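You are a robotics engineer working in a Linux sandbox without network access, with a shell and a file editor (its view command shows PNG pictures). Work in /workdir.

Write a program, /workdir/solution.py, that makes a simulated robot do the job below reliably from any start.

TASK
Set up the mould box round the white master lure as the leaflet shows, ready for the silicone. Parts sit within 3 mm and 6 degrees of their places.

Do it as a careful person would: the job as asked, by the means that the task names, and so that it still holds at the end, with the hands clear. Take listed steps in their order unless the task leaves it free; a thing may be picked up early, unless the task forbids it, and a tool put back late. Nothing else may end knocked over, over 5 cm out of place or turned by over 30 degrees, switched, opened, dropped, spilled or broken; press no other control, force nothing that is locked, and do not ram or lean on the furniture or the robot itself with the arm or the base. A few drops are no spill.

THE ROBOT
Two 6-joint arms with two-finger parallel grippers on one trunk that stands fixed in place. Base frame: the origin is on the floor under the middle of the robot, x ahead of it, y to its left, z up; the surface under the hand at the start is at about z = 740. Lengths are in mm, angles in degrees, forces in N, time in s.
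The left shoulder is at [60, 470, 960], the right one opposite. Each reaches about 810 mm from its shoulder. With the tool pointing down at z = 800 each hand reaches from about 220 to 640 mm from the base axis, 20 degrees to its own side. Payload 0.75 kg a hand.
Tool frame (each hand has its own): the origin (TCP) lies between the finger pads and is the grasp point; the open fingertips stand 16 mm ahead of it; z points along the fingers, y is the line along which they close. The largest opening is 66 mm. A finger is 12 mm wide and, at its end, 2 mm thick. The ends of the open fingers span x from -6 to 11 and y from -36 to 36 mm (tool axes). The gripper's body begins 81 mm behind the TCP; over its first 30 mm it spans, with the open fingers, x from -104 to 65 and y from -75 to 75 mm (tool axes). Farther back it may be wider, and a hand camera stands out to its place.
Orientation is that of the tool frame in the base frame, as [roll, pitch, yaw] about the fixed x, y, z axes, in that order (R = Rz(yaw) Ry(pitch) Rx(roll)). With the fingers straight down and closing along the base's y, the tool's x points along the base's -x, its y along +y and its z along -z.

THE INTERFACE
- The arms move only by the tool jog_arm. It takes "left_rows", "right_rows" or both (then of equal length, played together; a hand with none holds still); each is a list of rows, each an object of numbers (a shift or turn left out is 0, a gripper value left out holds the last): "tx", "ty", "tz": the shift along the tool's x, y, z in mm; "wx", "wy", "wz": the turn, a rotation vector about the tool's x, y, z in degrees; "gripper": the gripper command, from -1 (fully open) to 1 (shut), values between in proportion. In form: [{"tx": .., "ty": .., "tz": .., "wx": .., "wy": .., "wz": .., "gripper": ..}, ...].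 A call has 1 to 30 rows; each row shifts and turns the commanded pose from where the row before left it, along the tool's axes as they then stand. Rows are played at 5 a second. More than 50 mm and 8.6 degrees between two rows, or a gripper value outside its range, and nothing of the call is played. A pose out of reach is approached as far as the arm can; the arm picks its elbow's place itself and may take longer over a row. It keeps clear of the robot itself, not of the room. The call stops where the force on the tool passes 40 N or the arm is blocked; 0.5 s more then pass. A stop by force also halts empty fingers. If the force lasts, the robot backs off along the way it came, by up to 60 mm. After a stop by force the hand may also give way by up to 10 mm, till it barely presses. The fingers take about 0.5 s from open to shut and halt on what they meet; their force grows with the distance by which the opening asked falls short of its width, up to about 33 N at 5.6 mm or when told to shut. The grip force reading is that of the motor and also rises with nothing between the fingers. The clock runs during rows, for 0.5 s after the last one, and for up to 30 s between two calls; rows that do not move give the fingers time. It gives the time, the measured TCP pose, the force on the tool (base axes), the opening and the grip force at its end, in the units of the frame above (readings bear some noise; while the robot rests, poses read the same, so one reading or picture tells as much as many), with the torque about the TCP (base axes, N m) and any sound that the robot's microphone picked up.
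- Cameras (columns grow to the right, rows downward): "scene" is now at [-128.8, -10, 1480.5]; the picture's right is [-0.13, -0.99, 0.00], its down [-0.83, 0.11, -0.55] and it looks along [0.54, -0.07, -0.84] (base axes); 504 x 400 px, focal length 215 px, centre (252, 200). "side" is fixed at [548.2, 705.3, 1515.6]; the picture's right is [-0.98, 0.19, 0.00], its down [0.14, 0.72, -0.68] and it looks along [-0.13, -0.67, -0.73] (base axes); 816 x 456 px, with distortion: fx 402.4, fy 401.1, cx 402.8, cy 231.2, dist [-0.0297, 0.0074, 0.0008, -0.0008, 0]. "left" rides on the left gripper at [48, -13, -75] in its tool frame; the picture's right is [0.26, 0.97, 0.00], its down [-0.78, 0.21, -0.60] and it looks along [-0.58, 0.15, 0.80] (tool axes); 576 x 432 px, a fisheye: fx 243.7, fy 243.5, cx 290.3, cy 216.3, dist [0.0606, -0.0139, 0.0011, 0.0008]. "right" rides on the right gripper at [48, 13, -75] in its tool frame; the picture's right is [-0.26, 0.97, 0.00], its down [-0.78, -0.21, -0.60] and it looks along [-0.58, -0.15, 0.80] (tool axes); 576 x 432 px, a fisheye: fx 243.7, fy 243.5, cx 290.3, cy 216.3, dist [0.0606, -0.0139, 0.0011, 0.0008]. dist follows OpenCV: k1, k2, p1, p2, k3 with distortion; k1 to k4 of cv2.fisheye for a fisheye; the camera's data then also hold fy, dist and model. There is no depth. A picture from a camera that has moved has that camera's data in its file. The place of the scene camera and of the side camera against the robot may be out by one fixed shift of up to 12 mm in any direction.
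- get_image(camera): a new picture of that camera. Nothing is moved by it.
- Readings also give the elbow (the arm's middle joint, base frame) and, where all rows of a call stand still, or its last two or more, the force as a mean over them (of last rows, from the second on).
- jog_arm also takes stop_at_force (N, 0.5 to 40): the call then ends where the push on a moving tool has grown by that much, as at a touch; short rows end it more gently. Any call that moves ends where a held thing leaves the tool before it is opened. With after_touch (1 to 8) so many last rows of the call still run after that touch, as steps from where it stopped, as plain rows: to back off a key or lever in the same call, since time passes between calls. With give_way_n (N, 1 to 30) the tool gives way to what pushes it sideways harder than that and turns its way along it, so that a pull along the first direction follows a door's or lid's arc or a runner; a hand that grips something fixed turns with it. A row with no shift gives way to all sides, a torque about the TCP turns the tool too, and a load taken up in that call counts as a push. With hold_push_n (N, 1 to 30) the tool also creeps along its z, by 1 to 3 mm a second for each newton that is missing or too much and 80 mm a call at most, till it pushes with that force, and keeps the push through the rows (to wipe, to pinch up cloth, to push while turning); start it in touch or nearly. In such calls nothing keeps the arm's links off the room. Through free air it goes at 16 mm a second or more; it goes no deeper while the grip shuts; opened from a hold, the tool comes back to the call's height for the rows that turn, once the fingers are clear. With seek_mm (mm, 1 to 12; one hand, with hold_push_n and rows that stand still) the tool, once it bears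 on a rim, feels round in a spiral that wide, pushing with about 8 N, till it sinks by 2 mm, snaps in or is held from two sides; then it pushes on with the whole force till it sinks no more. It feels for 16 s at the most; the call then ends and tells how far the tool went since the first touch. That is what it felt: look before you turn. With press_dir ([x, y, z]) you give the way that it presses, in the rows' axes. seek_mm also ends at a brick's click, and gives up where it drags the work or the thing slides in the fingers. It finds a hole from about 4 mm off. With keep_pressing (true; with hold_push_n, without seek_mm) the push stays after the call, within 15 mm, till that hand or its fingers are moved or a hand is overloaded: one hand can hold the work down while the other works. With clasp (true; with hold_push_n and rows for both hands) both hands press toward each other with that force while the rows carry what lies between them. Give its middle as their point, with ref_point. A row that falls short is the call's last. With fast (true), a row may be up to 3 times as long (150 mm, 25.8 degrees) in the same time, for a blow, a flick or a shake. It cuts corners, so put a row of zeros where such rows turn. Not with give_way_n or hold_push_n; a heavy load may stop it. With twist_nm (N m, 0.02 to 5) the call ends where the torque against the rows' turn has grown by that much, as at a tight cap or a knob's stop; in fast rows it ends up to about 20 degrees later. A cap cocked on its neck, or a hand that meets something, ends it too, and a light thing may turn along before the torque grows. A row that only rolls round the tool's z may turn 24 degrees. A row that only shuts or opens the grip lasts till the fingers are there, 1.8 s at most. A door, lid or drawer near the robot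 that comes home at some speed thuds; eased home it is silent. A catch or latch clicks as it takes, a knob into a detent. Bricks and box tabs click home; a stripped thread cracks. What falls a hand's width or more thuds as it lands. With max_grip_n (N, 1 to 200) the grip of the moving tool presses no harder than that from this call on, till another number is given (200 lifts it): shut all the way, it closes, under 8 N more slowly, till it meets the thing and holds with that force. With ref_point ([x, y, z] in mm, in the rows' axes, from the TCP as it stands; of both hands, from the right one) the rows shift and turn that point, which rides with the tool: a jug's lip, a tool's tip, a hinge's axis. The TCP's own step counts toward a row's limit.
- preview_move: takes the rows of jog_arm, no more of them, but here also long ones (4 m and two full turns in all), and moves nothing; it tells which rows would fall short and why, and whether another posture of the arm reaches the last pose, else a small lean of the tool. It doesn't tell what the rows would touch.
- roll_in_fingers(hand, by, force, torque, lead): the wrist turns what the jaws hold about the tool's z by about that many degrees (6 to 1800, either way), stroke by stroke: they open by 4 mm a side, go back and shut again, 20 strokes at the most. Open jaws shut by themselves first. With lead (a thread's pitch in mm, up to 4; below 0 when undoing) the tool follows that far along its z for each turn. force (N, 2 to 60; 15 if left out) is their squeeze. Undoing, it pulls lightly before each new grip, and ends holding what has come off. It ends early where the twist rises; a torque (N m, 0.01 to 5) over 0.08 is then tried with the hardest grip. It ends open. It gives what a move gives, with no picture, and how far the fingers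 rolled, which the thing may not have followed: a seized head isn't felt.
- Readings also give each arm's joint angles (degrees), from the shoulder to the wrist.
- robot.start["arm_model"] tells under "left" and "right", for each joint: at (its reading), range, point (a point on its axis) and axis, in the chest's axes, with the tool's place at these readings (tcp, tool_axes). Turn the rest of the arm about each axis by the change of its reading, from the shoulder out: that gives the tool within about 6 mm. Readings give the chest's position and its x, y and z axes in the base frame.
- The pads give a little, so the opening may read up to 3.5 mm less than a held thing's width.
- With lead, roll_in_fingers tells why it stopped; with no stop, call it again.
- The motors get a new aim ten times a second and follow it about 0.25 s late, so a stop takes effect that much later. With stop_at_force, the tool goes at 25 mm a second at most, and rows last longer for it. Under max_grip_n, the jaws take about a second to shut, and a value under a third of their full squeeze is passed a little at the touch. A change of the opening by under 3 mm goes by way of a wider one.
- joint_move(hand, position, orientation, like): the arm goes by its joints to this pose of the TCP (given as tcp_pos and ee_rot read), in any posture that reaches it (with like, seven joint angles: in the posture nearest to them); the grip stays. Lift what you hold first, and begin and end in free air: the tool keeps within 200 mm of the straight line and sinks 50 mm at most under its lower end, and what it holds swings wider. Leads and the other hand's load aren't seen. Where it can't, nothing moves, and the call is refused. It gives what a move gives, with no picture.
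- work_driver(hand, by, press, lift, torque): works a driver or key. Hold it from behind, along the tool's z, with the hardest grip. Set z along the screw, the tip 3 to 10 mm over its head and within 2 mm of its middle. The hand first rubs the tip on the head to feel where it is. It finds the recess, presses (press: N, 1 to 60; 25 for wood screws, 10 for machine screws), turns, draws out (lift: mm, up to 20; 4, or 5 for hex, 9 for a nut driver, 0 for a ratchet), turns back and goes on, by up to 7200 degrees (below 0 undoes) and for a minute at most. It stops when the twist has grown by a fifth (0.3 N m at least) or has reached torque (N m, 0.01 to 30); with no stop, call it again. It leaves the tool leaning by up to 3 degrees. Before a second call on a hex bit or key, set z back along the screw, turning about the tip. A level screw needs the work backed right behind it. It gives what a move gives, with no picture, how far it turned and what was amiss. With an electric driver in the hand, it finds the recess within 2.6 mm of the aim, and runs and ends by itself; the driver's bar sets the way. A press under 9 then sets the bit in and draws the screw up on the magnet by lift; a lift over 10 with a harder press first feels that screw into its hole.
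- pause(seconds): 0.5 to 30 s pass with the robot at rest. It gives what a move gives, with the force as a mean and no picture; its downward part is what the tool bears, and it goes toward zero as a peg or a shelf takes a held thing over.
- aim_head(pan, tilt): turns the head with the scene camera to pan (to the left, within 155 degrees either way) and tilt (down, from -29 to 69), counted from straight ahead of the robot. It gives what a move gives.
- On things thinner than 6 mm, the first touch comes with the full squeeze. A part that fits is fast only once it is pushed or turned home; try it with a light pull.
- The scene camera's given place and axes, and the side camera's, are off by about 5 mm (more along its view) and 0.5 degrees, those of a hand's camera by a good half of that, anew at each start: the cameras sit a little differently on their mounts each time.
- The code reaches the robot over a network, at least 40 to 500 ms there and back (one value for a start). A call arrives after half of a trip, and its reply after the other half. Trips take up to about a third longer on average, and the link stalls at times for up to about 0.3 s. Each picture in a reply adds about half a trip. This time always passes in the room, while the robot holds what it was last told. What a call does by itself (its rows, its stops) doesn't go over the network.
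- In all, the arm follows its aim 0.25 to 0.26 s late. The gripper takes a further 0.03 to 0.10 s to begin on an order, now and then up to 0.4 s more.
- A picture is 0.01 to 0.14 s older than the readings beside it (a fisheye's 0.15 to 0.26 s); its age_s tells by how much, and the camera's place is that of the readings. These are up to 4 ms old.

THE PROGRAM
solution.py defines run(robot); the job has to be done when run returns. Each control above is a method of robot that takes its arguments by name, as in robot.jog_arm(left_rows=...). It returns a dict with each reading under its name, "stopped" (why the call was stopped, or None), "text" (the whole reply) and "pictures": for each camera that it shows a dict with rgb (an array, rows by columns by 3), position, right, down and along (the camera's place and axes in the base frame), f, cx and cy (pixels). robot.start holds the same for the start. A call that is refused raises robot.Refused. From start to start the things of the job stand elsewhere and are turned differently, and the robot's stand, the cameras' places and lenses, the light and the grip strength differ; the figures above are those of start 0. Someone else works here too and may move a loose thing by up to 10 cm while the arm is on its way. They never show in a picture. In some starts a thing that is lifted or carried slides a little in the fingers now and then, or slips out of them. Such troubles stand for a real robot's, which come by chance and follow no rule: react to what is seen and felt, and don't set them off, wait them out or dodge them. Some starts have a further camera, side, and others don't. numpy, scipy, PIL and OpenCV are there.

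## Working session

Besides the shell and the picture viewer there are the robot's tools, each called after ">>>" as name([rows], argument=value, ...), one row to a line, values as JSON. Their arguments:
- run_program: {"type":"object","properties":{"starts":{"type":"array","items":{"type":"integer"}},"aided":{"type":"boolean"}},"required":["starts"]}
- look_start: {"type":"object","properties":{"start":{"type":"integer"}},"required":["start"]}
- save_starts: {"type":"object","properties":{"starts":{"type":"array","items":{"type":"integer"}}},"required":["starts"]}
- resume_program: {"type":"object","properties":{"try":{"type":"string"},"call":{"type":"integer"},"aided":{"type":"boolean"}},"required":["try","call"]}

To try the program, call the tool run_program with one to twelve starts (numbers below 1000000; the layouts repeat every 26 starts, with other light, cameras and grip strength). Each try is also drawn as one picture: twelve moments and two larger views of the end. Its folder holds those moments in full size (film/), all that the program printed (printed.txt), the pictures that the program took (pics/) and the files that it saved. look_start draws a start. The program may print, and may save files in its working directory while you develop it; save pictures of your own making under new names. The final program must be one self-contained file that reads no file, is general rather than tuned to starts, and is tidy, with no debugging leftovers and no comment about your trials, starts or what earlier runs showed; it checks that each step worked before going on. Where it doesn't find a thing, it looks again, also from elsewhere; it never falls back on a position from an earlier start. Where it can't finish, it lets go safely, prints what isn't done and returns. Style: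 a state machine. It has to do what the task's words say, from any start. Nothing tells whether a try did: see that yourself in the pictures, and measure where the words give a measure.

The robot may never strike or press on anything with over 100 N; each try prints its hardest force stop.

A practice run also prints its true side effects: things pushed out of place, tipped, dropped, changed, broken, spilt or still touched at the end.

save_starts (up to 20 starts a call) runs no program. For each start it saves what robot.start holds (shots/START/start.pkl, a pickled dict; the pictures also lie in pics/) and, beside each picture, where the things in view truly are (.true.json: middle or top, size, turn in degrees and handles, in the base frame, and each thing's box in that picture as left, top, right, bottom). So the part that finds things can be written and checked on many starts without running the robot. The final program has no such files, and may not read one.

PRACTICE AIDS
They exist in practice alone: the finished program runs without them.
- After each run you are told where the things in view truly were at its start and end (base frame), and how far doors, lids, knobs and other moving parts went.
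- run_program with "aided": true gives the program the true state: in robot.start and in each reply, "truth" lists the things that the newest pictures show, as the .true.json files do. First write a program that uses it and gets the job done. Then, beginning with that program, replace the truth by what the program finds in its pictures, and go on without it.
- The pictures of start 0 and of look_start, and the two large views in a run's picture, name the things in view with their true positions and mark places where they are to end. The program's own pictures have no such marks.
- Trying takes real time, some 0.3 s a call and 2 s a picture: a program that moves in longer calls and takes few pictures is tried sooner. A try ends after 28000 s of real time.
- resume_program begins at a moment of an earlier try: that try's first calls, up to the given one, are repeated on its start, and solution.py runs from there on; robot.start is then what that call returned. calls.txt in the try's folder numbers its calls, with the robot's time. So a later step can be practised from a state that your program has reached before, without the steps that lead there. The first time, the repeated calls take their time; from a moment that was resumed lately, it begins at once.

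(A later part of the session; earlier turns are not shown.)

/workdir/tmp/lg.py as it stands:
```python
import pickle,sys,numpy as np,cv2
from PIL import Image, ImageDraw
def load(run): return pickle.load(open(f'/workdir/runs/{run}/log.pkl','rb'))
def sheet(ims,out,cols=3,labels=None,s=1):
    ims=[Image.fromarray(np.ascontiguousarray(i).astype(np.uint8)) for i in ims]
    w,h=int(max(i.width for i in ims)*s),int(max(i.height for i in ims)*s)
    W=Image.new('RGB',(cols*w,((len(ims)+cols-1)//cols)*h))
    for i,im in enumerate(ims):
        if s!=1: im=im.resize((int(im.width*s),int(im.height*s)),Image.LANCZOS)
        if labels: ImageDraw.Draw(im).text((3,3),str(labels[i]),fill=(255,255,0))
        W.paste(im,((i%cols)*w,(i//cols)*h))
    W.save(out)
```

```bash
cd /workdir && cat parts/70_job.py; ls tmp runs; cat tmp/lib.py
```

```text
# ---------------------------------------------------------------- the job

State = enum.Enum('State', 'SURVEY CHOOSE SEARCH APPROACH GRASP CARRY SEAT SET_DOWN CHECK RECOVER FINISH DONE')
FIRST_LOOKS = ((300, 470, 960, 0, -5), (500, 460, 940, 0, 5), (540, 300, 950, 0, 15), (470, 150, 940, 10, 10),
               (330, 170, 950, 10, -5), (390, 320, 940, 0, -5))
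COUNTS = collections.Counter(place.kind.name for places in places_in_order() for place in places)


def misfit(kind, T, seat):
    """The shift, and the turn about its middle, that bring a part to the nearest form of its seat."""
    if kind.name == 'peg':
        return np.r_[seat[:3, 3] - T[:3, 3], rotvec(turn_onto(T[:3, 2], seat[:3, 2]))]
    turn = min((rotvec((seat @ S)[:3, :3] @ T[:3, :3].T) for S in kind.symmetries), key=norm)
    return np.r_[seat[:3, 3] - T[:3, 3], turn]


class Job:
    def __init__(self, robot):
        self.robot, self.scene = robot, Scene()
        self.arms = [Arm(robot, hand) for hand in HANDS]
        self.arm, self.part, self.place, self.stops = self.arms[0], None, None, []
        self.drift, self.setbacks, self.wanted = np.eye(4), 0, None

    def run(self):
        state = State.SURVEY
        while state is not State.DONE:
            try:
                state = getattr(self, state.name.lower())()
            except (Setback, self.robot.Refused) as trouble:
                print(f'{state.name}: {trouble}')
                self.setbacks += 1
                state = State.DONE if state is State.FINISH else State.RECOVER if self.setbacks < 14 else State.FINISH

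    # ---- moving and looking

    def travel(self, arm, tool, opening=None):
        for other in self.arms:
            if other is not arm:
                self.park(other)
        if not arm.follow(route(self.scene, arm, arm.joints_for(tool)), rest=1, opening=opening):
            raise Setback('the arm was stopped on its way')

    def park(self, arm):
        if np.abs(arm.joints - arm.home).max() > 5:
            arm.follow(route(self.scene, arm, arm.home))

    def slide(self, tool, **options):
        if not self.arm.slide(tool, **options):
            raise Setback('the hand met something')

    def look_at(self, points, distances, arms=None, but=()):
        found = viewpoint(self.scene, arms or self.arms, points, distances, but)
        if not found:
            raise Setback('there is no place to look from')
        self.travel(*found, FULLY_OPEN)
        return found[0].look()

    def sight_all(self, views):
        def share(pair):
            view, name = pair
            T = self.calibration.pose_of(name)
            seen = Edges(view.arm.place_view(view), LANDMARKS[name], T, most=2000).count / len(LANDMARKS[name].creases)
            return seen / norm(view.eye - T[:3, 3]) * (2 if name == 'plate' else 1) * (seen > .2)

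        pairs = sorted(filter(share, itertools.product(views, LANDMARKS)), key=share, reverse=True)
        for _ in range(2):
            walls = [(KINDS[kind].shape, self.calibration.pose_of('walls board') @ T) for kind, T in RACK]
            pairs = [(view, name) for view, name in pairs if not self.calibration.sight(view, name, LANDMARKS[name], walls)]
        self.scene.fixtures.update({name: (shape, self.calibration.pose_of(name)) for name, shape in LANDMARKS.items()})

    def anchor(self, view):
        """Finds the plate in a view; the drift then leads from the scene to where this arm sees it."""
        plate, arm = self.scene.fixtures['plate'][1], view.arm
        held = [(arm.part.kind.shape, view.tool @ arm.hold)] if arm.part else []
        for scale, tries in ((1, 1), (3, 3)):
            blockers = held + [(shape, self.drift @ T) for shape, T in self.scene.things(['plate', 'room', arm.part])]
            T = self.drift @ plate
            match = locate(PLATE, T, [view], upright_spread(T, scale * np.array([2.5, 2.5, 1.5, .5, .5, .7])), blockers, tries)
            if match.score > .5 and match.count > 40:
                self.drift = match.pose @ inv(plate)
                return True
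        return False

    def check_hold(self, view):
        """Measures how the part lies in the fingers."""
        arm = self.arm
        T = view.tool @ arm.hold
        if arm.opening < max(self.stops[0].width - 6, .5):
            raise Setback('the part is no longer in the fingers')
        matches = []
        for sigmas in ((1, .3, 1, .7, 2, 1), (4, .5, 5, 2, 10, 4)):
            matches.append(locate(arm.part.kind.shape, T, [view], spread_about(T, view.tool @ shift(TIP), sigmas), tries=2))
        match = matches[1] if matches[1].score > matches[0].score + .08 else matches[0]
        if match.score > .3:
            arm.hold = inv(view.tool) @ match.pose

    # ---- the states

    def survey(self):
        views = []
        for arm in self.arms:
            arm.settle(arm.home)
        for arm in self.arms:
            own, side = [], HANDS[arm.hand]
            for x, y, z, yaw, lean in FIRST_LOOKS:
                arm.follow([inverse(arm.hand, pose(rz(side * yaw) @ ry(-lean) @ DOWN, (x, -side * y, z)))], rest=1)
                own.append(arm.look())
            arm.follow([arm.home])
            calibrate_mount(arm, own)
            arm.tint = table_tint([arm.place_view(view) for view in own])
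            views += own
        self.calibration = Calibration(self.arms, rough_landmarks(views))
        self.sight_all(views)
        find_surroundings(self.scene, [view.arm.place_view(view) for view in views])
        self.scene.parts = [Part(kind, self.scene.fixtures['walls board'][1] @ T) for kind, T in RACK]
        for arm in self.arms:
            for _ in range(2):
                views.append(self.look_at(apply(self.scene.fixtures['plate'][1], PLATE.creases[::8, :3]), (200, 280), [arm], ['plate']))
                self.sight_all(views[-1:])
        points = apply(self.scene.fixtures['room'][1], list(itertools.product(range(15, 480, 35), range(100, 1150, 35), [22])))
        points = points[Obstacles(self.scene.things()).distance(points) > 10]
        for _ in range(6):
            seen = sum(view.sees(points, self.scene.things()) * np.minimum(300 / norm(points - view.eye, axis=1), 1) ** 4 for view in views)
            if (seen < .8).sum() < 6:
                break
            views.append(self.look_at(points[seen < .8], (220, 280)))
            self.sight_all(views[-1:])
        views = [view.arm.place_view(view) for view in views]
        self.scene.parts = [Part(kind, self.scene.fixtures['walls board'][1] @ T) for kind, T in RACK]
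        for name in ('bed', 'lure', 'wedge', 'peg', 'post'):
            self.scene.parts += [Part(name, match.pose) for match in find_parts(self.scene, KINDS[name], views, COUNTS[name])]
        return State.CHOOSE

    def choose(self):
        for places in self.scene.steps:
            places = [place for place in places if not place.part]
            if places:
                break
        else:
            return State.FINISH
        self.wanted = places[0].kind
        parts = [part for part in self.scene.parts if part.kind is self.wanted and not part.place]
        if not parts:
            return State.SEARCH
        found = plan(self.scene, self.arms, parts, places)
        if not found:
            self.scene.parts.remove(parts[0])
            raise Setback(f'no way was found to move the {self.wanted.name}')
        self.part, self.place, self.stops, _ = found
        self.arm = self.stops[0].arm
        return State.APPROACH

    def search(self):
        kind, views = self.wanted, []
        missing = COUNTS[kind.name] - sum(part.kind is kind for part in self.scene.parts)
        points = apply(self.scene.fixtures['room'][1], list(itertools.product(range(15, 500, 35), range(60, 1170, 35), [25])))
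        points = points[Obstacles(self.scene.things()).distance(points) > 10]
        if self.part and self.part.kind is kind:
            near = points[norm(points - self.part.pose[:3, 3], axis=1)[:] < 130]
            for _ in range(2):
                views.append(self.look_at(near, (220, 280)))
        while True:
            found = find_parts(self.scene, kind, views, missing) if views else []
            if found:
                self.scene.parts += [Part(kind.name, match.pose) for match in found]
                return State.CHOOSE
            if len(views) > 10:
                raise Setback(f'a {kind.name} was not found')
            for _ in range(3):
                seen = sum(view.sees(points, self.scene.things()) * np.minimum(300 / norm(points - view.eye, axis=1), 1) ** 4 for view in views) + 0 * points[:, 0]
                views.append(self.look_at(points[seen <= max(.5, np.percentile(seen, 20))], (240, 300)))

    def approach(self):
        arm, part, stop = self.arm, self.part, self.stops[0]
        self.travel(arm, shift(0, 0, RISE) @ stop.pose @ stop.grip, stop.opening)
        view = arm.look()
        match = fit_resting(self.scene, part.kind, [part.pose], [view], 3, [part])
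        if match.score < .4:
            self.scene.parts.remove(part)
            print(f'The {part.kind.name} is not where it was.')
            return State.SEARCH
        moved = misfit(part.kind, part.pose, match.pose)
        self.stops[0] = stop._replace(pose=nudge(part.pose, moved) @ inv(part.pose) @ stop.pose)
        part.pose = nudge(part.pose, moved)
        return State.GRASP if norm(moved[:3]) < 5 and norm(moved[3:]) < 12 else State.CHOOSE

    def grasp(self):
        arm, part, stop = self.arm, self.part, self.stops[0]
        tool = stop.pose @ stop.grip
        self.slide(shift(0, 0, 22) @ tool)
        self.slide(tool, rest=1)
        for _ in range(2):
            if norm(apply(arm.tool, TIP) - apply(tool, TIP)) > 1.3:
                self.slide(tool, rest=1)
        view = arm.look()
        match = locate(part.kind.shape, part.pose, [view], upright_spread(part.pose, (1.5, 1.5, .5, .5, .5, 1)), self.scene.things([part]))
        seen = (match.pose if match.score > .4 else part.pose) @ inv(part.pose) @ stop.pose
        arm.grip(0)
        if not max(stop.width - 6, .5) < arm.opening < stop.width + 5:
            raise Setback(f'the {part.kind.name} was not gripped')
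        off = gap(shift(TIP), inv(arm.tool) @ seen @ stop.grip @ shift(TIP)) * (1, 0, 1, 0, 1, 0)
        arm.part, arm.hold = part, shift(TIP) @ step(off) @ shift(-TIP) @ inv(stop.grip)
        self.slide(shift(0, 0, rise_for(part.kind) if part.kind.depth < 20 else 30) @ arm.tool, rest=1)
        self.check_hold(arm.look())
        return State.CARRY

    def carry(self):
        arm, part = self.arm, self.part
        around, held = Obstacles(self.scene.things([part])), (inv(arm.hold), self.stops[0].width)
        seating = len(self.stops) == 2
        stop = Station(part.kind, self.scene.seats(self.place) if seating else [self.stops[1].pose], [arm], around, LEAVING, held).cheapest()
        if not stop:
            seating, stop = False, Station(part.kind, free_spots(self.scene, part), [arm], around, LEAVING, held).cheapest()
        if not stop:
            raise Setback(f'there is nowhere to put the {part.kind.name}')
        self.stops[1], self.drift = stop, np.eye(4)
        self.travel(arm, shift(0, 0, rise_for(part.kind)) @ stop.pose @ stop.grip)
        return State.SEAT if seating else State.SET_DOWN

    def observe_seat(self):
        """How far the held part is from its seat, by a new picture."""
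        view = self.arm.look()
        self.check_hold(view)
        if not self.anchor(view):
            raise Setback('the plate was not seen')
        return misfit(self.part.kind, view.tool @ self.arm.hold, self.drift @ self.stops[1].pose)

    def put(self, T, height, **options):
        """Brings the held part to a height over the pose."""
        arm = self.arm
        now = arm.tool @ arm.hold
        return arm.slide(nudge(now, misfit(arm.part.kind, now, shift(0, 0, height) @ T)) @ inv(arm.hold), **options)

    def seat(self):
        arm, kind, seat = self.arm, self.part.kind, self.stops[1].pose
        self.observe_seat()
        for attempt in range(3):
            self.put(self.drift @ seat, kind.depth + 4, rest=1)
            for _ in range(3):
                off = self.observe_seat()
                if norm(off[:2]) < .7:
                    break
                self.put(self.drift @ seat, kind.depth + 3.5, rest=1)
            self.put(self.drift @ seat, max(kind.depth - 9, -3), rest=2, learn=0)
            off = self.observe_seat()
            if -off[2] > kind.depth - min(3, kind.depth * .55):
                arm.feel(8, 3)
                off = self.observe_seat()
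            elif kind.depth > 6:
                self.put(self.drift @ seat, -3, rest=2, learn=0)
                off = self.observe_seat()
            if -off[2] < 1.5 and norm(off[:2]) < 2:
                break
        self.part.pose = seat
        self.let_go()
        return State.CHECK

    def set_down(self):
        arm, spot = self.arm, self.stops[1].pose
        self.check_hold(arm.look())
        self.put(spot, 4, rest=1)
        self.put(spot, -1.5, rest=2, learn=0)
        self.part.pose, self.place = arm.tool @ arm.hold, None
        self.let_go()
        return State.CHECK

    def let_go(self):
        arm = self.arm
        arm.grip(self.stops[1].opening)
        arm.part = None
        self.slide(shift(0, 0, RISE) @ arm.tool, rest=1)
        arm.settle(arm.joints)

    def check(self):
        part, place, view = self.part, self.place, self.arm.look()
        if not place:
            match = fit_resting(self.scene, part.kind, [part.pose], [view], 3, [part])
            if match.score < .4:
                self.scene.parts.remove(part)
                raise Setback(f'the {part.kind.name} did not stay where it was set down')
            part.pose = match.pose
            return State.CHOOSE
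        self.anchor(view)
        view.pose = inv(self.drift) @ view.pose
        match = locate(part.kind.shape, part.pose, [view], upright_spread(part.pose, (2, 2, 1, 2, 2, 2)), self.scene.things([part]), tries=2)
        off = misfit(part.kind, match.pose, part.pose)
        if match.score < .35:
            self.scene.parts.remove(part)
            raise Setback(f'the {part.kind.name} did not stay in its place')
        part.pose = match.pose
        if norm(off[:3]) > 2.5 or norm(off[3:]) > 5:
            raise Setback(f'the {part.kind.name} does not sit right')
        part.place, place.part = place, part
        return State.CHOOSE

    def recover(self):
        arm = self.arm
        if arm.part:
            if arm.opening > .5:
                arm.part.pose = arm.tool @ arm.hold
            self.scene.parts.remove(arm.part)
            arm.part = None
        if 'room' not in self.scene.fixtures:
            return State.SURVEY
        arm.grip(min(FULLY_OPEN, arm.opening + 8))
        arm.follow([raised(arm, arm.joints, CRUISE)])
        arm.settle(arm.joints)
        return State.CHOOSE

    def finish(self):
        for arm in self.arms:
            self.park(arm)
        for place in self.scene.places:
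            if not place.part:
                print(f'Not done: a {place.kind.name} is not in its place.')
        return State.DONE


def run(robot):
    Job(robot).run()
runs:
003_start0
004_start0
004_start6
005_start1
005_start10
005_start11
005_start14
005_start16
005_start18
005_start2
005_start20
005_start22
005_start3
005_start4
005_start5
006_start0
006_start1
006_start10
006_start14
006_start3
006_start5
007_start0
008_start0
008_start3
009_start0
009_start5
010_start0
010_start5
010_start8

tmp:
a.png
b.png
bd1.py
bd2.py
bl.py
boot1.pkl
boot10.pkl
boot11.pkl
boot14.pkl
boot16.pkl
boot18.pkl
boot2.pkl
boot20.pkl
boot22.pkl
boot3.pkl
boot4.pkl
boot5.pkl
c.png
c1.py
c2.py
cal.pkl
cal0.py
cl.py
cl2.py
co1.py
d.png
e6.py
fix1.pkl
fix10.pkl
fix11.pkl
fix14.pkl
fix16.pkl
fix18.pkl
fix2.pkl
fix20.pkl
fix22.pkl
fix3.pkl
fix4.pkl
fix5.pkl
fr.py
fr2.py
fr3.py
fr4.py
fr5.py
g.py
g2.py
g3.py
g4.py
g5.py
g6.py
kin0.py
lay.py
lg.py
lib.py
mounts.pkl
o1
o2
off.py
or1.py
or2.py
p1.py
pl1.py
pl2.py
reach.py
sf.py
sf2.py
sf3.py
sheet.py
sides0.png
sides1.png
sides2.png
t1.py
t2.py
t3.py
t4.py
t5.py
up.py
v0.py
views5.pkl
views6.pkl
import glob,os,sys,pickle,time
sys.path.insert(0,'/workdir/tmp')
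for _f in sorted(glob.glob('/workdir/parts/[0-8]*.py')): exec(compile(open(_f).read(),_f,'exec'))
from lg import load,sheet
np.set_printoptions(suppress=True,linewidth=200,precision=2)
def reading(r,h): return pose(Rotation.from_euler('xyz', r[h + '_ee_rot'], degrees=True).as_matrix(), r[h + '_tcp_pos'])
def draw(v,items,z=2,im=None,col=(255,0,255),blockers=(),gam=.8):
    if im is None: im=cv2.resize((255*(v.rgb/255.)**gam).astype(np.uint8),None,fx=z,fy=z,interpolation=cv2.INTER_CUBIC)
    for shape,T in items:
        for p in Edges(v,shape,T,blockers,3000).pixels: cv2.circle(im,tuple(np.round(((p+.5)*z-.5)*16).astype(int)),10,col,-1,cv2.LINE_AA,4)
    return im
def crop(im,uv,r,z):
    M=np.array([[z,0,(r-uv[0])*z],[0,z,(r-uv[1])*z]],float); return cv2.warpAffine(im,M,(int(2*r*z),int(2*r*z)),flags=cv2.INTER_CUBIC)
def zoom(v,items,at,r,size=340,blockers=(),gam=.8):
    uv=v.project(np.array(at,float)); z=size/2/r; im=crop((255*(v.rgb/255.)**gam).astype(np.uint8),uv,r,z)
    for k,(shape,T) in enumerate(items):
        for p in Edges(v,shape,T,blockers,3000).pixels: cv2.circle(im,tuple(np.round((p-uv+r)*z*16).astype(int)),10,[(255,0,255),(0,255,255),(0,255,0),(255,255,0)][k%4],-1,cv2.LINE_AA,4)
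    return im
```

```bash
cd /workdir && cat runs/010_start0/log.txt | cut -c1-260 | head -150
```

```text
  60.1 c39 SURVEY p17 27 sightings [-1.0  0.2  0.0  2.3  0.4  1.2  0.0 -0.1  1.5 -0.1 -0.1  0.0  0.4  0.2 -0.2 -0.1  0.7  0.0  0.5 -0.7 -0.9 -0.0  0.1  1.4  0.1 -0.4 -0.0 -0.6 -1.2 -0.8] real 119 2
  60.1 c39    plate [435.2 -87.3 751.2] 149.7
  60.1 c39    parts board [452.6 267.4 749.0] 0.3
  60.1 c39    walls board [ 468.2 -403.8  749.0] 7.6
  60.1 c39    room [ 250.9 -646.8  740.0] 0.3
  60.1 c39    leaflet [704.1 -80.1 740.0] 8.8
  60.1 c39    short wall [ 446 -351  777] t0; short wall [ 461 -460  777] t0; long wall [ 518 -397  777] t0; long wall [ 582 -389  777] t0; bed [428 194 757] t0; lure [657 264 750] t4; wedge [518 438 750] t0; peg [622 388 751] t0; peg [613 -19 750] t0; peg [42
  60.1 c39 CHOOSE bed [427.7 194.4 756.9] -> [0.0 0.0] l tilt-25 o66[ 0  0 -1] l tilt-25 o66[ 0  0 -1]
  86.7 c42 APPROACH GRASP p18 0.96/371 [427.8 193.7 756.5] [428.0, 194.0, 757.0]
  95.4 c50 GRASP p20 hold [-0.1  0.1  0.2  0.0  0.1 -0.1] 0.95/300 o57.6 F 32.9
 102.1 c52   obs p21 [-3.2  3.1 41.2 -0.3  0.4  0.1] 1.00/104 hold [-0.0  0.1 -0.0 -0.4  0.2 -0.3] 0.92/299 o57.6 TRUE [-2.0  3.0 41.0] t1
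 104.0 c54   obs p22 [-1.3 -0.1  7.7 -0.6  0.7 -0.1] 1.00/130 hold [ 0.3  0.1 -0.2 -0.8 -0.3 -0.4] 0.91/300 o57.6 TRUE [-1.0  0.0  7.0] t0
 105.4 c56   obs p23 [-3.9  2.7  2.7  0.2  0.4  0.1] 0.99/129 hold [ 0.4  0.1 -0.2 -1.0 -0.4 -0.5] 0.88/300 o57.6 TRUE [-3.0  3.0  3.0] t1
 106.9 c58   obs p24 [-0.6 -2.1 13.1 -0.8 -0.4  0.2] 1.00/118 hold [ 0.4  0.1 -0.2 -1.0 -0.4 -0.6] 0.90/300 o57.6 TRUE [ 0.0 -2.0 13.0] t1
 109.6 c61   obs p25 [-2.4  0.7  1.7  0.4  1.0  0.1] 1.00/131 hold [ 0.4  0.1 -0.1 -1.0 -1.8 -0.6] 0.91/303 o57.6 TRUE [-2.0  1.0  2.0] t1
 120.9 c62    ! jog_arm stopped in row 5 (left hand): it sank and bears again, or is held from two sides; the commanded pose is now the measured one left joints allow a turn about the tool's z of: [30.0, -310.0] / the left tool went since the first touch: [1.3
 120.9 c63   obs p26 [-0.1  0.2  1.6 -0.8  0.8  0.3] 1.00/145 hold [ 0.4  0.1 -0.3 -1.1 -3.1 -0.7] 0.90/305 o57.6 TRUE [0.0 0.0 2.0] t0
 122.3 c65   obs p27 [-2.3  1.0  6.0 -0.3  0.1 -0.0] 1.00/133 hold [ 0.4  0.1 -0.3 -1.2 -3.1 -0.8] 0.92/305 o57.6 TRUE [-2.0  1.0  6.0] t1
 123.8 c67   obs p28 [-1.2 -0.6  7.5 -0.3 -0.2  0.4] 0.99/134 hold [ 0.4  0.1 -0.3 -1.2 -3.1 -0.8] 0.92/305 o57.6 TRUE [-1.0 -1.0  8.0] t1
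 125.3 c69   obs p29 [-2.7 -1.4  5.5 -0.4 -0.0  0.1] 0.99/132 hold [ 0.3  0.1 -0.3 -1.2 -3.1 -0.8] 0.93/305 o57.6 TRUE [-3.0 -1.0  6.0] t1
 128.1 c72   obs p30 [-1.6 -0.3  3.5 -0.1  0.2 -0.1] 1.00/143 hold [ 0.4  0.1 -0.3 -1.2 -3.8 -0.7] 0.92/308 o57.6 TRUE [-2.0  0.0  4.0] t1
 145.9 c73    ! jog_arm None left joints allow a turn about the tool's z of: [40.0, -300.0] / the left tool went since the first touch: [-0.5, 4.4, -3.3]
 145.9 c74   obs p31 [-0.3  0.4  1.1 -1.0  0.9  0.4] 0.96/149 hold [ 0.2  0.1 -1.0 -1.8 -7.9 -0.7] 0.90/324 o57.6 TRUE [0.0 0.0 1.0] t1
 147.4 c75    ! jog_arm None left hand out of reach, approached as far as the arm can: row 1 (row 1: the arm can't take that pose from this posture; short by 0.0 mm and 4.0 degrees) / left joints allow a turn about the tool's z of: [40.0, -310.0]
 150.2 c78 CHECK p32 0.90/372 [ 0.0  0.1  0.0 -0.2  0.1  0.0] TRUE [0.0 0.0 0.0] t0
 150.2 c78 CHOOSE lure [657.3 264.1 750.5] -> [-9.5  1.7] l tilt23 o63[-10   0  -1] l tilt25 o52[-10   0  -1] r tilt0 o52[-10   0  -1] r tilt0 o46[-10   0  -1]
 158.1 c80 APPROACH GRASP p33 0.88/157 [656.6 263.3 748.9] [657.0, 262.0, 749.0]
 165.5 c87 GRASP p35 hold [-1.5  0.2  2.8  0.4  6.7  5.0] 0.47/118 o32.1 F 31.9
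 178.4 c94 SET_DOWN CHECK p36
 178.4 c95 CHECK p37 0.69/158 [ 2.4  0.3 -0.6  2.0  2.6 -2.3] TRUE [ 3.3 -2.6  0.2] t2
 178.4 c95 CHOOSE lure [ 306.3 -150.3  748.5] -> [-9.5  1.7] r tilt3 o52[-10   0  -1] r tilt0 o46[-10   0  -1]
 189.2 c98 APPROACH CHOOSE p38 0.81/150 [ 308.4 -145.7  749.4] [305.0, -150.0, 749.0]
 189.2 c98 CHOOSE lure [ 308.4 -145.7  749.4] -> [-9.5  1.7] r tilt3 o52[-10   0  -1] r tilt0 o46[-10   0  -1]
 191.1 c100 APPROACH GRASP p39 0.84/145 [ 307.9 -145.0  749.3] [305.0, -150.0, 749.0]
 198.4 c107 GRASP p41 hold [-0.8 -0.2  0.3  0.1 -0.6  0.6] 0.76/117 o34.8 F 32.9
 203.8 c109   obs p42 [ 0.6 -2.8 45.1  0.0  0.8  0.0] 0.97/83 hold [-1.1 -0.1 -0.0  0.3  0.4  0.7] 0.77/114 o34.8 TRUE [-0.4 -2.9 45.5] t0
 205.7 c111   obs p43 [ 0.1 -0.1 13.0  0.1  0.2 -0.2] 1.00/94 hold [-1.4 -0.1 -0.4  0.4  0.4  0.8] 0.83/116 o34.8 TRUE [-1.4  0.1 12.5] t0
 207.3 c113   obs p44 [-1.1  0.4 -0.4  0.3  0.2 -0.1] 1.00/86 hold [-0.7 -0.1 -1.0  0.5  0.8  0.7] 0.96/114 o34.8 TRUE [-2.4  1.1 -1.5] t1
 208.9 c115   obs p45 [-0.3  1.2  0.5  0.4  0.2  0.3] 1.00/85 hold [-0.1 -0.1 -1.6  0.5  1.5  0.4] 0.98/114 o34.8 TRUE [-0.4  1.1 -0.5] t1
 213.6 c119 CHECK p46 1.00/142 [ 0.3  0.9 -0.1 -0.1  1.6  0.2] TRUE [-1.4  1.1 -1.5] t0
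 213.6 c119 CHOOSE wedge [518.2 437.5 749.6] -> [83.9  0.0] l tilt-5 o33[2 0 0] l tilt-5 o27[2 0 0]
 220.9 c122 APPROACH GRASP p47 0.68/100 [518.4 436.5 749.4] [520.0, 436.0, 750.0]
 227.0 c128 GRASP p49 hold [ 1.5  0.4  0.6 -0.1 -0.2  0.3] 0.74/94 o17.2 F 33.2
 232.9 c130   obs p50 [-1.0  1.3 46.1  0.9 -2.0  0.3] 0.97/90 hold [ 1.8  0.1 -0.2  1.7  1.4  0.3] 0.67/94 o17.2 TRUE [-0.6  1.5 46.5] t0
 234.7 c132   obs p51 [-1.1  1.8  8.3  0.2  0.5 -0.6] 1.00/75 hold [ 2.1  0.1 -0.5  1.5  1.3  1.0] 0.72/96 o17.2 TRUE [-1.6  1.5  8.5] t2
 236.1 c134   obs p52 [-3.1  1.0  8.5  0.5  0.4 -0.1] 1.00/76 hold [ 1.8  0.1 -0.2  1.7  0.8  0.9] 0.77/95 o17.2 TRUE [-2.6  0.5  8.5] t2
 237.3 c136   obs p53 [-2.6  1.1  8.0  0.1  0.1 -0.0] 1.00/74 hold [ 1.7  0.1 -0.1  1.8  0.5  0.9] 0.72/94 o17.2 TRUE [-2.6  0.5  8.5] t2
 239.9 c139   obs p54 [-0.7  0.3 -0.3 -2.3  3.0 -0.3] 1.00/69 hold [ 1.6  0.6 -0.1 -1.3 -1.3  1.1] 0.69/95 o17.2 TRUE [-0.6  0.5  0.5] t2
 244.2 c143 CHECK p55 0.61/89 [ 1.0 -1.3 -0.0  1.3 -0.3 -0.5] TRUE [-0.6 -0.5  0.5] t0
 244.2 c143 CHOOSE peg [613.2 -19.0 750.0] -> [-79.0  19.0] r tilt40 o24[-2  0  2] r tilt40 o18[-2  0  2]
 256.6 c146 APPROACH GRASP p56 0.96/42 [612.8 -19.2 750.5] [612.0, -20.0, 750.0]
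 263.3 c153 GRASP p58 hold [-1.0 -0.0  0.7  0.0 -5.1 -0.2] 1.00/19 o7.5 F 32.9
 267.4 c155   obs p59 [-0.9 -7.8 45.8  0.5 -1.0  0.0] 0.79/314 hold [-0.5  0.1 -0.1  0.4 -6.0 -1.3] 0.89/18 o7.5 TRUE [-1.7 -7.9 45.4] t6
 269.3 c157   obs p60 [ 1.3 -1.3 10.7 -0.4 -0.4  0.0] 0.72/266 hold [-0.3  0.1 -0.0  0.4 -5.4 -1.3] 0.68/19 o7.5 TRUE [ 1.3 -1.9 10.4] t7
 270.5 c159   obs p61 [ 0.9 -0.3 10.0 -0.6 -0.0  0.0] 0.75/268 hold [-0.3  0.2 -0.1  0.4 -4.9 -1.4] 0.80/20 o7.5 TRUE [ 0.3 -0.9 10.4] t6
 272.0 c161   obs p62 [ 0.6 -0.3  9.0 -0.7 -0.1  0.0] 0.72/266 hold [-0.3  0.2 -0.2  0.4 -4.6 -1.4] 0.95/19 o7.5 TRUE [ 0.3 -0.9  9.4] t6
 273.6 c163   obs p63 [-0.5  4.7  0.8 18.3  1.3 -0.0] 0.75/260 hold [ -4.3   0.7   0.9   0.4 -22.7   1.2] 0.73/15 o7.5 TRUE [-0.7  0.1 -0.6] t6
 276.1 c165   obs p64 [-0.7  2.2  2.2  3.1  0.9  0.0] 0.86/246 hold [ -2.1   0.4  -1.1   0.3 -26.0   2.8] 0.59/16 o7.5 TRUE [ 0.3  0.1 -0.6] t17
 277.5 c167   obs p65 [ -0.9   0.7   8.7 -10.4  -1.0  -0.0] 0.87/259 hold [  0.3   0.3  -0.4   1.4 -15.3   1.7] 0.79/19 o7.5 TRUE [0.3 1.1 9.4] t20
 279.1 c169   obs p66 [ 1.5  0.3 12.1 -6.4 -0.5  0.0] 0.79/282 hold [-0.5  0.3  0.4  1.6 -9.6  1.2] 0.85/20 o7.5 TRUE [ 2.3  0.1 10.4] t9
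 280.5 c171   obs p67 [ 3.2 -1.3 11.5  0.7 -1.3 -0.0] 0.65/268 hold [-0.3  0.2 -0.3  2.1 -9.4  0.1] 0.89/19 o7.5 TRUE [ 3.3 -0.9 10.4] t3
 283.3 c174   obs p68 [ 1.4  1.6  6.3 -1.0 -1.1  0.0] 0.70/263 hold [-0.2  0.2 -0.3  2.4 -7.5 -1.0] 0.94/17 o7.3 TRUE [1.3 2.1 6.4] t8
 287.6 c175    ! jog_arm stopped in row 5 (right hand): it sank and bears again, or is held from two sides; the commanded pose is now the measured one right joints allow a turn about the tool's z of: [260.0, -80.0] / the right tool went since the first touch: 
 287.6 c176   obs p69 [ 1.5  5.6  1.0  3.7 -1.5 -0.0] 0.73/303 hold [ -5.2   0.2  -0.2   2.5 -12.1  -1.2] 0.94/10 o7.3 TRUE [ 1.3  0.1 -0.6] t10
 289.0 c178   obs p70 [ 2.6 -1.8 13.1 -8.9 -0.6  0.0] 0.68/272 hold [-1.2  0.2  1.2  2.4 -2.9 -1.3] 0.78/18 o7.5 TRUE [ 2.3 -3.9 14.4] t13
 290.8 c180   obs p71 [ 1.5  0.2 11.5  0.3 -0.1  0.0] 0.74/267 hold [-1.4  0.2  1.2  2.4 -3.2 -1.4] 0.71/17 o7.5 TRUE [ 0.3 -1.9 12.4] t5
 292.0 c182   obs p72 [ 0.3 -0.8  9.6 -0.6 -0.8  0.0] 0.73/267 hold [-1.2  0.1  1.1  2.7 -2.4 -2.3] 0.94/18 o7.5 TRUE [-0.7 -2.9 10.4] t6
 295.0 c185   obs p73 [ 0.9  4.7  2.0  7.0 -0.5 -0.0] 0.71/259 hold [-6.6  0.6  0.6  3.1 -9.2 -2.1] 0.89/9 o7.5 TRUE [ 0.3 -1.9 -0.6] t5
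 296.8 c187   obs p74 [ 1.2  5.8  0.3  0.9 -0.1  0.0] 0.68/252 hold [-6.3  0.6  0.7  3.1 -9.1 -2.0] 0.73/11 o7.5 TRUE [ 0.3 -0.9 -0.6] t11
 301.5 c191 CHECK p75 0.72/34 [ 0.1 -2.4 -0.4  0.4 -0.2 -0.0] TRUE [ 0.3 -1.9 -1.6] t0
 301.5 c191 CHOOSE peg [285.5 144.6 750.3] -> [-79.0 -19.0] r tilt20 o24[0 0 2] r tilt20 o18[0 0 2]
 305.3 c193 APPROACH GRASP p76 0.93/44 [288.5 148.2 750.5] [286.0, 145.0, 750.0]
 313.2 c201 GRASP p78 hold [ 2.7 -0.2  3.6  0.1  0.1 -0.1] 0.77/31 o7.5 F 33.0
 316.8 c203   obs p79 [ 0.3 -1.7 43.8  0.2 -0.1 -0.0] 0.95/133 hold [ 2.7 -0.3  3.6 -0.0 -0.0 -0.0] 0.94/31 o7.5 TRUE [-18.9 -34.7  -1.4] t0
 318.6 c205   obs p80 [-2.6 -2.2 10.7  0.3  0.9 -0.0] 1.00/106 hold [ 3.4 -0.1  2.0 -0.6 -0.0  0.8] 0.87/31 o7.5 TRUE [-2.9 -2.7 11.6] t1
 320.0 c207   obs p81 [ 1.8  0.8 11.1 -0.2 -0.3  0.0] 0.94/122 hold [ 3.4 -0.2  2.2 -0.3  0.3  0.6] 1.00/31 o7.5 TRUE [ 1.1  0.3 11.6] t1
 321.4 c209   obs p82 [ 1.5  0.9 11.3 -0.2 -0.0  0.0] 0.94/113 hold [ 3.4 -0.2  2.2 -0.3  0.5  0.6] 1.00/31 o7.5 TRUE [ 1.1  0.3 12.6] t1
 324.3 c212   obs p83 [ 1.4  1.0 -1.4  6.8 -5.7 -0.0] 0.93/96 hold [ 1.6 -0.2  3.2 -1.0 -8.3  1.5] 0.71/27 o7.5 TRUE [-0.9 -1.7 -0.4] t0
 326.1 c214   obs p84 [ 2.0  1.6 -1.2  0.4 -0.4  0.0] 0.96/99 hold [ 1.6 -0.2  3.2 -1.0 -8.2  1.5] 0.65/26 o7.5 TRUE [ 0.1 -0.7  0.6] t8
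 327.7 c216   obs p85 [-1.7 -1.7 11.8 -6.3  5.3 -0.0] 0.97/107 hold [ 3.4 -0.2  1.9 -0.4  0.1  1.0] 0.97/31 o7.5 TRUE [-1.9 -1.7 13.6] t9
 329.3 c218   obs p86 [-0.7 -0.9 11.6 -0.7 -0.1  0.0] 0.98/108 hold [ 3.5 -0.2  2.0 -0.2  0.3  0.9] 0.94/31 o7.5 TRUE [-0.9 -1.7 11.6] t1
 330.7 c220   obs p87 [-0.5 -1.4  7.1  0.1 -0.2  0.0] 0.98/106 hold [ 3.4 -0.3  2.0 -0.0 -0.1  0.7] 0.84/31 o7.5 TRUE [-0.9 -1.7  7.6] t0
 333.7 c223   obs p88 [ 2.0  1.9  6.0 -0.4  0.2  0.0] 0.97/106 hold [ 3.6 -0.2  1.8  0.0  1.3  0.8] 0.90/31 o7.5 TRUE [1.1 1.3 6.6] t2
 337.0 c224    ! jog_arm stopped in row 5 (right hand): it sank and bears again, or is held from two sides; the commanded pose is now the measured one right joints allow a turn about the tool's z of: [180.0, -160.0] / the right tool went since the first touch:
 337.0 c225   obs p89 [ 4.1  3.7 -1.5  6.6 -8.9  0.0] 0.96/102 hold [  0.8  -0.6   2.8   1.0 -10.3  -1.6] 0.77/26 o7.5 TRUE [ 0.1  0.3 -0.4] t6
 339.0 c227   obs p90 [-1.6 -0.0 16.8 -9.8 12.5 -0.0] 0.94/112 hold [ 3.9 -0.2  1.4 -0.8  5.8 -0.5] 1.00/32 o7.5 TRUE [-1.9 -0.7 17.6] t17
 341.4 c229   obs p91 [-0.2 -1.3 12.1 -0.1  0.1 -0.0] 0.97/116 hold [ 3.9 -0.1  1.6 -0.8  6.1 -0.4] 1.00/32 o7.5 TRUE [-0.9 -1.7 12.6] t1
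 342.8 c231   obs p92 [ 0.1  0.3 10.7 -0.3 -0.0  0.0] 0.97/116 hold [ 3.8 -0.2  1.8 -0.7  6.4 -0.5] 0.97/33 o7.5 TRUE [ 0.1 -0.7 11.6] t1
 344.6 c233   obs p93 [  3.7   3.5  -0.7  14.7 -15.4   0.0] 0.98/97 hold [ -0.1  -0.6   2.9  -0.6 -14.8  -2.4] 0.73/22 o7.5 TRUE [ 0.1 -0.7 -1.4] t1
 347.6 c235   obs p94 [ 2.4  2.4 -1.8  0.6 -0.7  0.0] 0.99/98 hold [  0.6  -0.6   3.3  -0.5 -14.9  -2.4] 0.75/24 o7.5 TRUE [ 0.1  0.3 -0.4] t11
 352.3 c239 CHECK p95 0.63/38 [-0.7 -0.1 -0.0  0.0 -0.2  0.0] TRUE [-0.9 -1.7 -1.4] t0
 352.3 c239 CHOOSE peg [426.0 385.7 759.5] -> [66.2 19.0] l tilt11 o24[0 0 2] l tilt15 o18[0 0 2]
 360.5 c242 APPROACH CHOOSE p96 0.96/46 [424.3 389.9 754.9] [427.0, 386.0, 759.0]
 360.5 c242 CHOOSE peg [424.3 389.9 754.9] -> [66.2 19.0] l tilt13 o24[0 0 2] l tilt15 o18[0 0 2]
 367.0 c244 APPROACH CHOOSE p97 0.84/49 [425.0 385.2 758.2] [427.0, 386.0, 759.0]
 367.0 c244 CHOOSE peg [425.0 385.2 758.2] -> [66.2 19.0] l tilt10 o24[0 0 2] l tilt15 o18[0 0 2]
 368.8 c246 APPROACH GRASP p98 0.89/45 [425.0 384.5 755.1] [427.0, 386.0, 759.0]
 375.1 c252 GRASP p100 hold [ 0.2  0.3 -5.2 -0.1 -7.9 -0.6] 0.76/22 o7.5 F 33.3
 387.3 c259 SET_DOWN CHECK p101
 387.3 c260 CHECK p102 0.74/49 [-1.5 -1.0 -0.0  0.0  0.0 -0.0] TRUE [ 0.9 -3.7 -0.2] t0
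 387.3 c260 CHOOSE peg [622.1 388.1 750.6] -> [ 66.2 -19.0] l tilt10 o24[0 0 2] l tilt10 o18[0 0 2]
 391.8 c262 APPROACH GRASP p103 0.96/49 [622.4 388.6 750.4] [624.0, 387.0, 750.0]
 399.9 c270 GRASP p105 hold [ 0.9  0.2  2.5 -0.2 -0.6  0.1] 0.92/26 o7.5 F 32.9
 404.3 c272   obs p106 [-0.6 -4.5 46.3 -0.3 -0.4  0.0] 0.94/160 hold [ 0.9  0.3  2.5 -0.4 -1.2  0.1] 0.85/27 o7.5 TRUE [-0.5 -3.9 47.6] t1
 406.1 c274   obs p107 [-1.6  1.0  9.3  1.1  0.5  0.0] 0.87/134 hold [ 1.1  0.4  2.3 -0.5 -0.4  0.2] 0.79/28 o7.5 TRUE [-2.5  1.1 10.6] t2
 407.5 c276   obs p108 [-0.4 -1.2 11.8  0.1  0.1  0.0] 0.89/132 hold [ 1.2  0.3  2.3 -0.3  0.2  0.1] 0.85/27 o7.5 TRUE [-0.5 -1.9 13.6] t0
 408.7 c278   obs p109 [-0.2 -1.3 12.1  0.1  0.1  0.0] 0.91/132 hold [ 1.2  0.3  2.2 -0.3  0.4  0.1] 0.81/27 o7.5 TRUE [-0.5 -1.9 13.6] t0
 411.5 c281   obs p110 [  0.7  -1.3  -1.8 -11.4  -7.7  -0.1] 0.95/125 hold [ -0.5   0.4   2.0  -1.3 -13.4   1.0] 0.64/25 o7.5 TRUE [-0.5  0.1 -1.4] t0
 414.1 c283   obs p111 [ -3.9   7.2   4.3 -20.1 -12.1  -0.2] 0.92/132 hold [ -0.7   0.2  -1.0  -1.4 -35.4   1.1] 0.82/34 o7.5 TRUE [-2.5  5.1  3.6] t36
 415.7 c284    ! jog_arm None left hand out of reach, approached as far as the arm can: row 4 (row 4: joint 2 at its end (1 is at the shoulder); short by 16.0 mm and 6.0 degrees) / left joints allow a turn about the tool's z of: [170.0, -170.0]
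 415.7 c285 SEAT SETBACK the plate was not seen p112
 419.3 c288 RECOVER CHOOSE p112
 419.3 c288 CHOOSE peg [273.8  48.5 750.5] -> [ 66.2 -19.0] r tilt0 o24[0 0 2] r tilt-0 o18[0 0 2]
 428.9 c291 APPROACH GRASP p113 0.79/49 [276.9  51.0 750.5] [274.0, 49.0, 750.0]
 437.3 c299 GRASP p115 hold [-1.0 -0.2  0.3  0.2  0.6  0.0] 0.94/22 o7.5 F 32.7
 439.7 c301   obs p116 [ 0.1 -4.2 43.3  0.0 -0.0 -0.0] 0.89/205 hold [-1.0 -0.3  0.3  0.2  0.3  0.1] 0.83/19 o7.5 TRUE [-0.5 -4.9 45.6] t0
 441.7 c303   obs p117 [ 0.6 -0.2 11.7 -0.6  0.5  0.0] 0.92/158 hold [-0.8 -0.3  0.3  0.2  1.4  0.1] 0.88/20 o7.5 TRUE [-0.5 -0.9 13.6] t0
 443.4 c305   obs p118 [-0.0 -0.1 -3.0 -0.3  0.2  0.0] 0.94/143 hold [-0.8 -0.3  0.3  0.2  1.8  0.1] 0.41/27 o7.5 TRUE [-0.5  0.1 -1.4] t1
 445.1 c307   obs p119 [-0.4 -0.4 -2.8 -0.2  0.3 -0.0] 0.92/147 hold [-0.7 -0.3  0.3  0.2  2.3  0.1] 0.51/26 o7.5 TRUE [-1.5 -0.9 -0.4] t2
 450.1 c311 CHECK p120 0.61/38 [-0.5 -0.6  0.0  0.5 -0.2 -0.0] TRUE [-0.5  0.1 -1.4] t0
 547.8 c343 SEARCH SETBACK a peg was not found p131
 551.4 c346 RECOVER CHOOSE p131
 624.5 c375 SEARCH SETBACK a peg was not found p142
 628.1 c378 RECOVER CHOOSE p142
 719.5 c409 SEARCH SETBACK a peg was not found p153
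 723.0 c412 RECOVER CHOOSE p153
 815.7 c444 SEARCH SETBACK a peg was not found p164
 819.4 c447 RECOVER CHOOSE p164
 904.2 c476 TIME UP
```

```bash
cd /workdir && head -30 runs/010_start5/log.txt | cut -c1-260; head -30 runs/010_start8/log.txt | cut -c1-260; ls runs/010_start5 runs/010_start5/pics | head -40; cat tmp/lg.py
```

```text
  71.8 c40 SURVEY p17 28 sightings [-0.2 -0.2  0.2 -0.3  1.1 -1.4  0.0 -0.4 -0.6  0.0 -0.1  0.0  0.6  0.6 -0.0  0.2 -0.2 -0.1  0.3 -0.3  2.6 -0.0  0.4  0.2 -0.0  0.2  0.0 -0.6  0.2  0.1] real 129 2
  71.8 c40    plate [345.4 -77.4 751.2] 85.2
  71.8 c40    parts board [429.6 276.4 749.0] 0.3
  71.8 c40    walls board [ 483.4 -357.3  749.0] -0.1
  71.8 c40    room [ 249.5 -645.7  740.0] 0.2
  71.8 c40    leaflet [701.3 -53.1 740.0] 8.1
  71.8 c40    short wall [ 469 -302  777] t0; short wall [ 468 -412  777] t0; long wall [ 533 -357  777] t0; long wall [ 598 -358  777] t0; bed [363 314 756] t0; lure [511 133 756] t6; wedge [459 -89 750] t0; peg [572 361 761] t4; peg [572 312 759] t2; peg [60
  71.8 c40 CHOOSE bed [363.3 313.9 756.2] -> [0.0 0.0] l tilt-10 o66[ 0  0 -1] l tilt-10 o66[ 0  0 -1]
 100.0 c43 APPROACH GRASP p18 0.96/338 [362.6 313.4 757.4] [366.0, 312.0, 757.0]
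 106.3 c49 GRASP p20 hold [ 0.4 -0.0 -0.8 -0.1  0.2  0.2] 0.96/289 o57.8 F 33.1
 113.4 c51 SEAT SETBACK the plate was not seen p21
 117.2 c54 RECOVER CHOOSE p21
 210.2 c85 SEARCH SETBACK a bed was not found p32
 214.7 c88 RECOVER CHOOSE p32
 304.5 c117 SEARCH SETBACK a bed was not found p43
 309.0 c120 RECOVER CHOOSE p43
 413.7 c152 SEARCH SETBACK a bed was not found p54
 418.1 c155 RECOVER CHOOSE p54
 499.9 c183 SEARCH SETBACK a bed was not found p65
 504.2 c186 RECOVER CHOOSE p65
 590.5 c216 SEARCH SETBACK a bed was not found p76
 594.8 c219 RECOVER CHOOSE p76
 684.4 c249 SEARCH SETBACK a bed was not found p87
 689.0 c252 RECOVER CHOOSE p87
 756.9 c280 SEARCH SETBACK a bed was not found p98
 761.3 c283 RECOVER CHOOSE p98
 852.2 c314 SEARCH SETBACK a bed was not found p109
 856.5 c317 RECOVER CHOOSE p109
 903.7 c334 TIME UP
  78.3 c39 SURVEY p16 28 sightings [ 0.6 -0.3  0.1 -1.6  0.3  1.7 -0.0 -0.4  1.0  0.3  0.1 -0.0 -1.4 -0.5  0.1  0.2 -0.3 -0.2 -1.2  0.9 -1.7  0.0  0.4  0.6 -0.0  0.4  0.0 -0.3  0.0  0.3] real 131 2
  78.3 c39    plate [471.0 -35.4 751.2] 86.4
  78.3 c39    parts board [418.6 274.4 749.0] 1.5
  78.3 c39    walls board [ 451.5 -364.3  749.0] -0.2
  78.3 c39    room [ 244.9 -646.4  740.0] -0.1
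  78.3 c39    leaflet [678.4 -17.5 740.0] -4.0
  78.3 c39    short wall [ 437 -309  777] t0; short wall [ 436 -419  777] t0; long wall [ 501 -364  777] t0; long wall [ 566 -365  777] t0; bed [330 -25 748] t0; lure [429 311 758] t2; wedge [373 174 759] t0; peg [379 120 750] t0; peg [456 127 750] t0; peg [35
  78.3 c39 CHOOSE bed [329.9 -25.3 747.6] -> [0.0 0.0] r tilt10 o66[ 0  0 -1] r tilt10 o66[ 0  0 -1]
 101.6 c41 APPROACH GRASP p17 0.96/289 [329.3 -25.1 747.9] [331.0, -25.0, 748.0]
 109.5 c47 GRASP p19 hold [-0.2  0.0 -0.7  0.4 -0.2  0.3] 0.93/276 o57.8 F 23.3
 112.7 c49 SEAT SETBACK the plate was not seen p20
 117.5 c52 RECOVER CHOOSE p20
 193.0 c81 SEARCH SETBACK a bed was not found p31
 198.2 c84 RECOVER CHOOSE p31
 284.2 c112 SEARCH SETBACK a bed was not found p42
 289.5 c115 RECOVER CHOOSE p42
 384.5 c143 SEARCH SETBACK a bed was not found p53
 389.7 c146 RECOVER CHOOSE p53
 478.2 c176 SEARCH SETBACK a bed was not found p64
 483.4 c179 RECOVER CHOOSE p64
 584.0 c210 SEARCH SETBACK a bed was not found p75
 589.4 c213 RECOVER CHOOSE p75
 690.1 c245 SEARCH SETBACK a bed was not found p86
 695.4 c248 RECOVER CHOOSE p86
 780.5 c278 SEARCH SETBACK a bed was not found p97
 785.8 c281 RECOVER CHOOSE p97
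 893.6 c313 SEARCH SETBACK a bed was not found p108
 898.8 c316 RECOVER CHOOSE p108
 903.9 c317 TIME UP
runs/010_start5:
calls.txt
ev.pkl
film
film.png
log.txt
pics
printed.txt
solution.py

runs/010_start5/pics:
000_left.json
000_left.png
000_right.json
000_right.png
000_scene.json
000_scene.png
000_side.json
000_side.png
005_left.json
005_left.png
007_left.json
007_left.png
009_left.json
009_left.png
012_left.json
012_left.png
014_left.json
014_left.png
016_left.json
016_left.png
020_right.json
020_right.png
022_right.json
022_right.png
025_right.json
025_right.png
027_right.json
027_right.png
029_right.json
import pickle,sys,numpy as np,cv2
from PIL import Image, ImageDraw
def load(run): return pickle.load(open(f'/workdir/runs/{run}/log.pkl','rb'))
def sheet(ims,out,cols=3,labels=None,s=1):
    ims=[Image.fromarray(np.ascontiguousarray(i).astype(np.uint8)) for i in ims]
    w,h=int(max(i.width for i in ims)*s),int(max(i.height for i in ims)*s)
    W=Image.new('RGB',(cols*w,((len(ims)+cols-1)//cols)*h))
    for i,im in enumerate(ims):
        if s!=1: im=im.resize((int(im.width*s),int(im.height*s)),Image.LANCZOS)
        if labels: ImageDraw.Draw(im).text((3,3),str(labels[i]),fill=(255,255,0))
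        W.paste(im,((i%cols)*w,(i//cols)*h))
    W.save(out)
```

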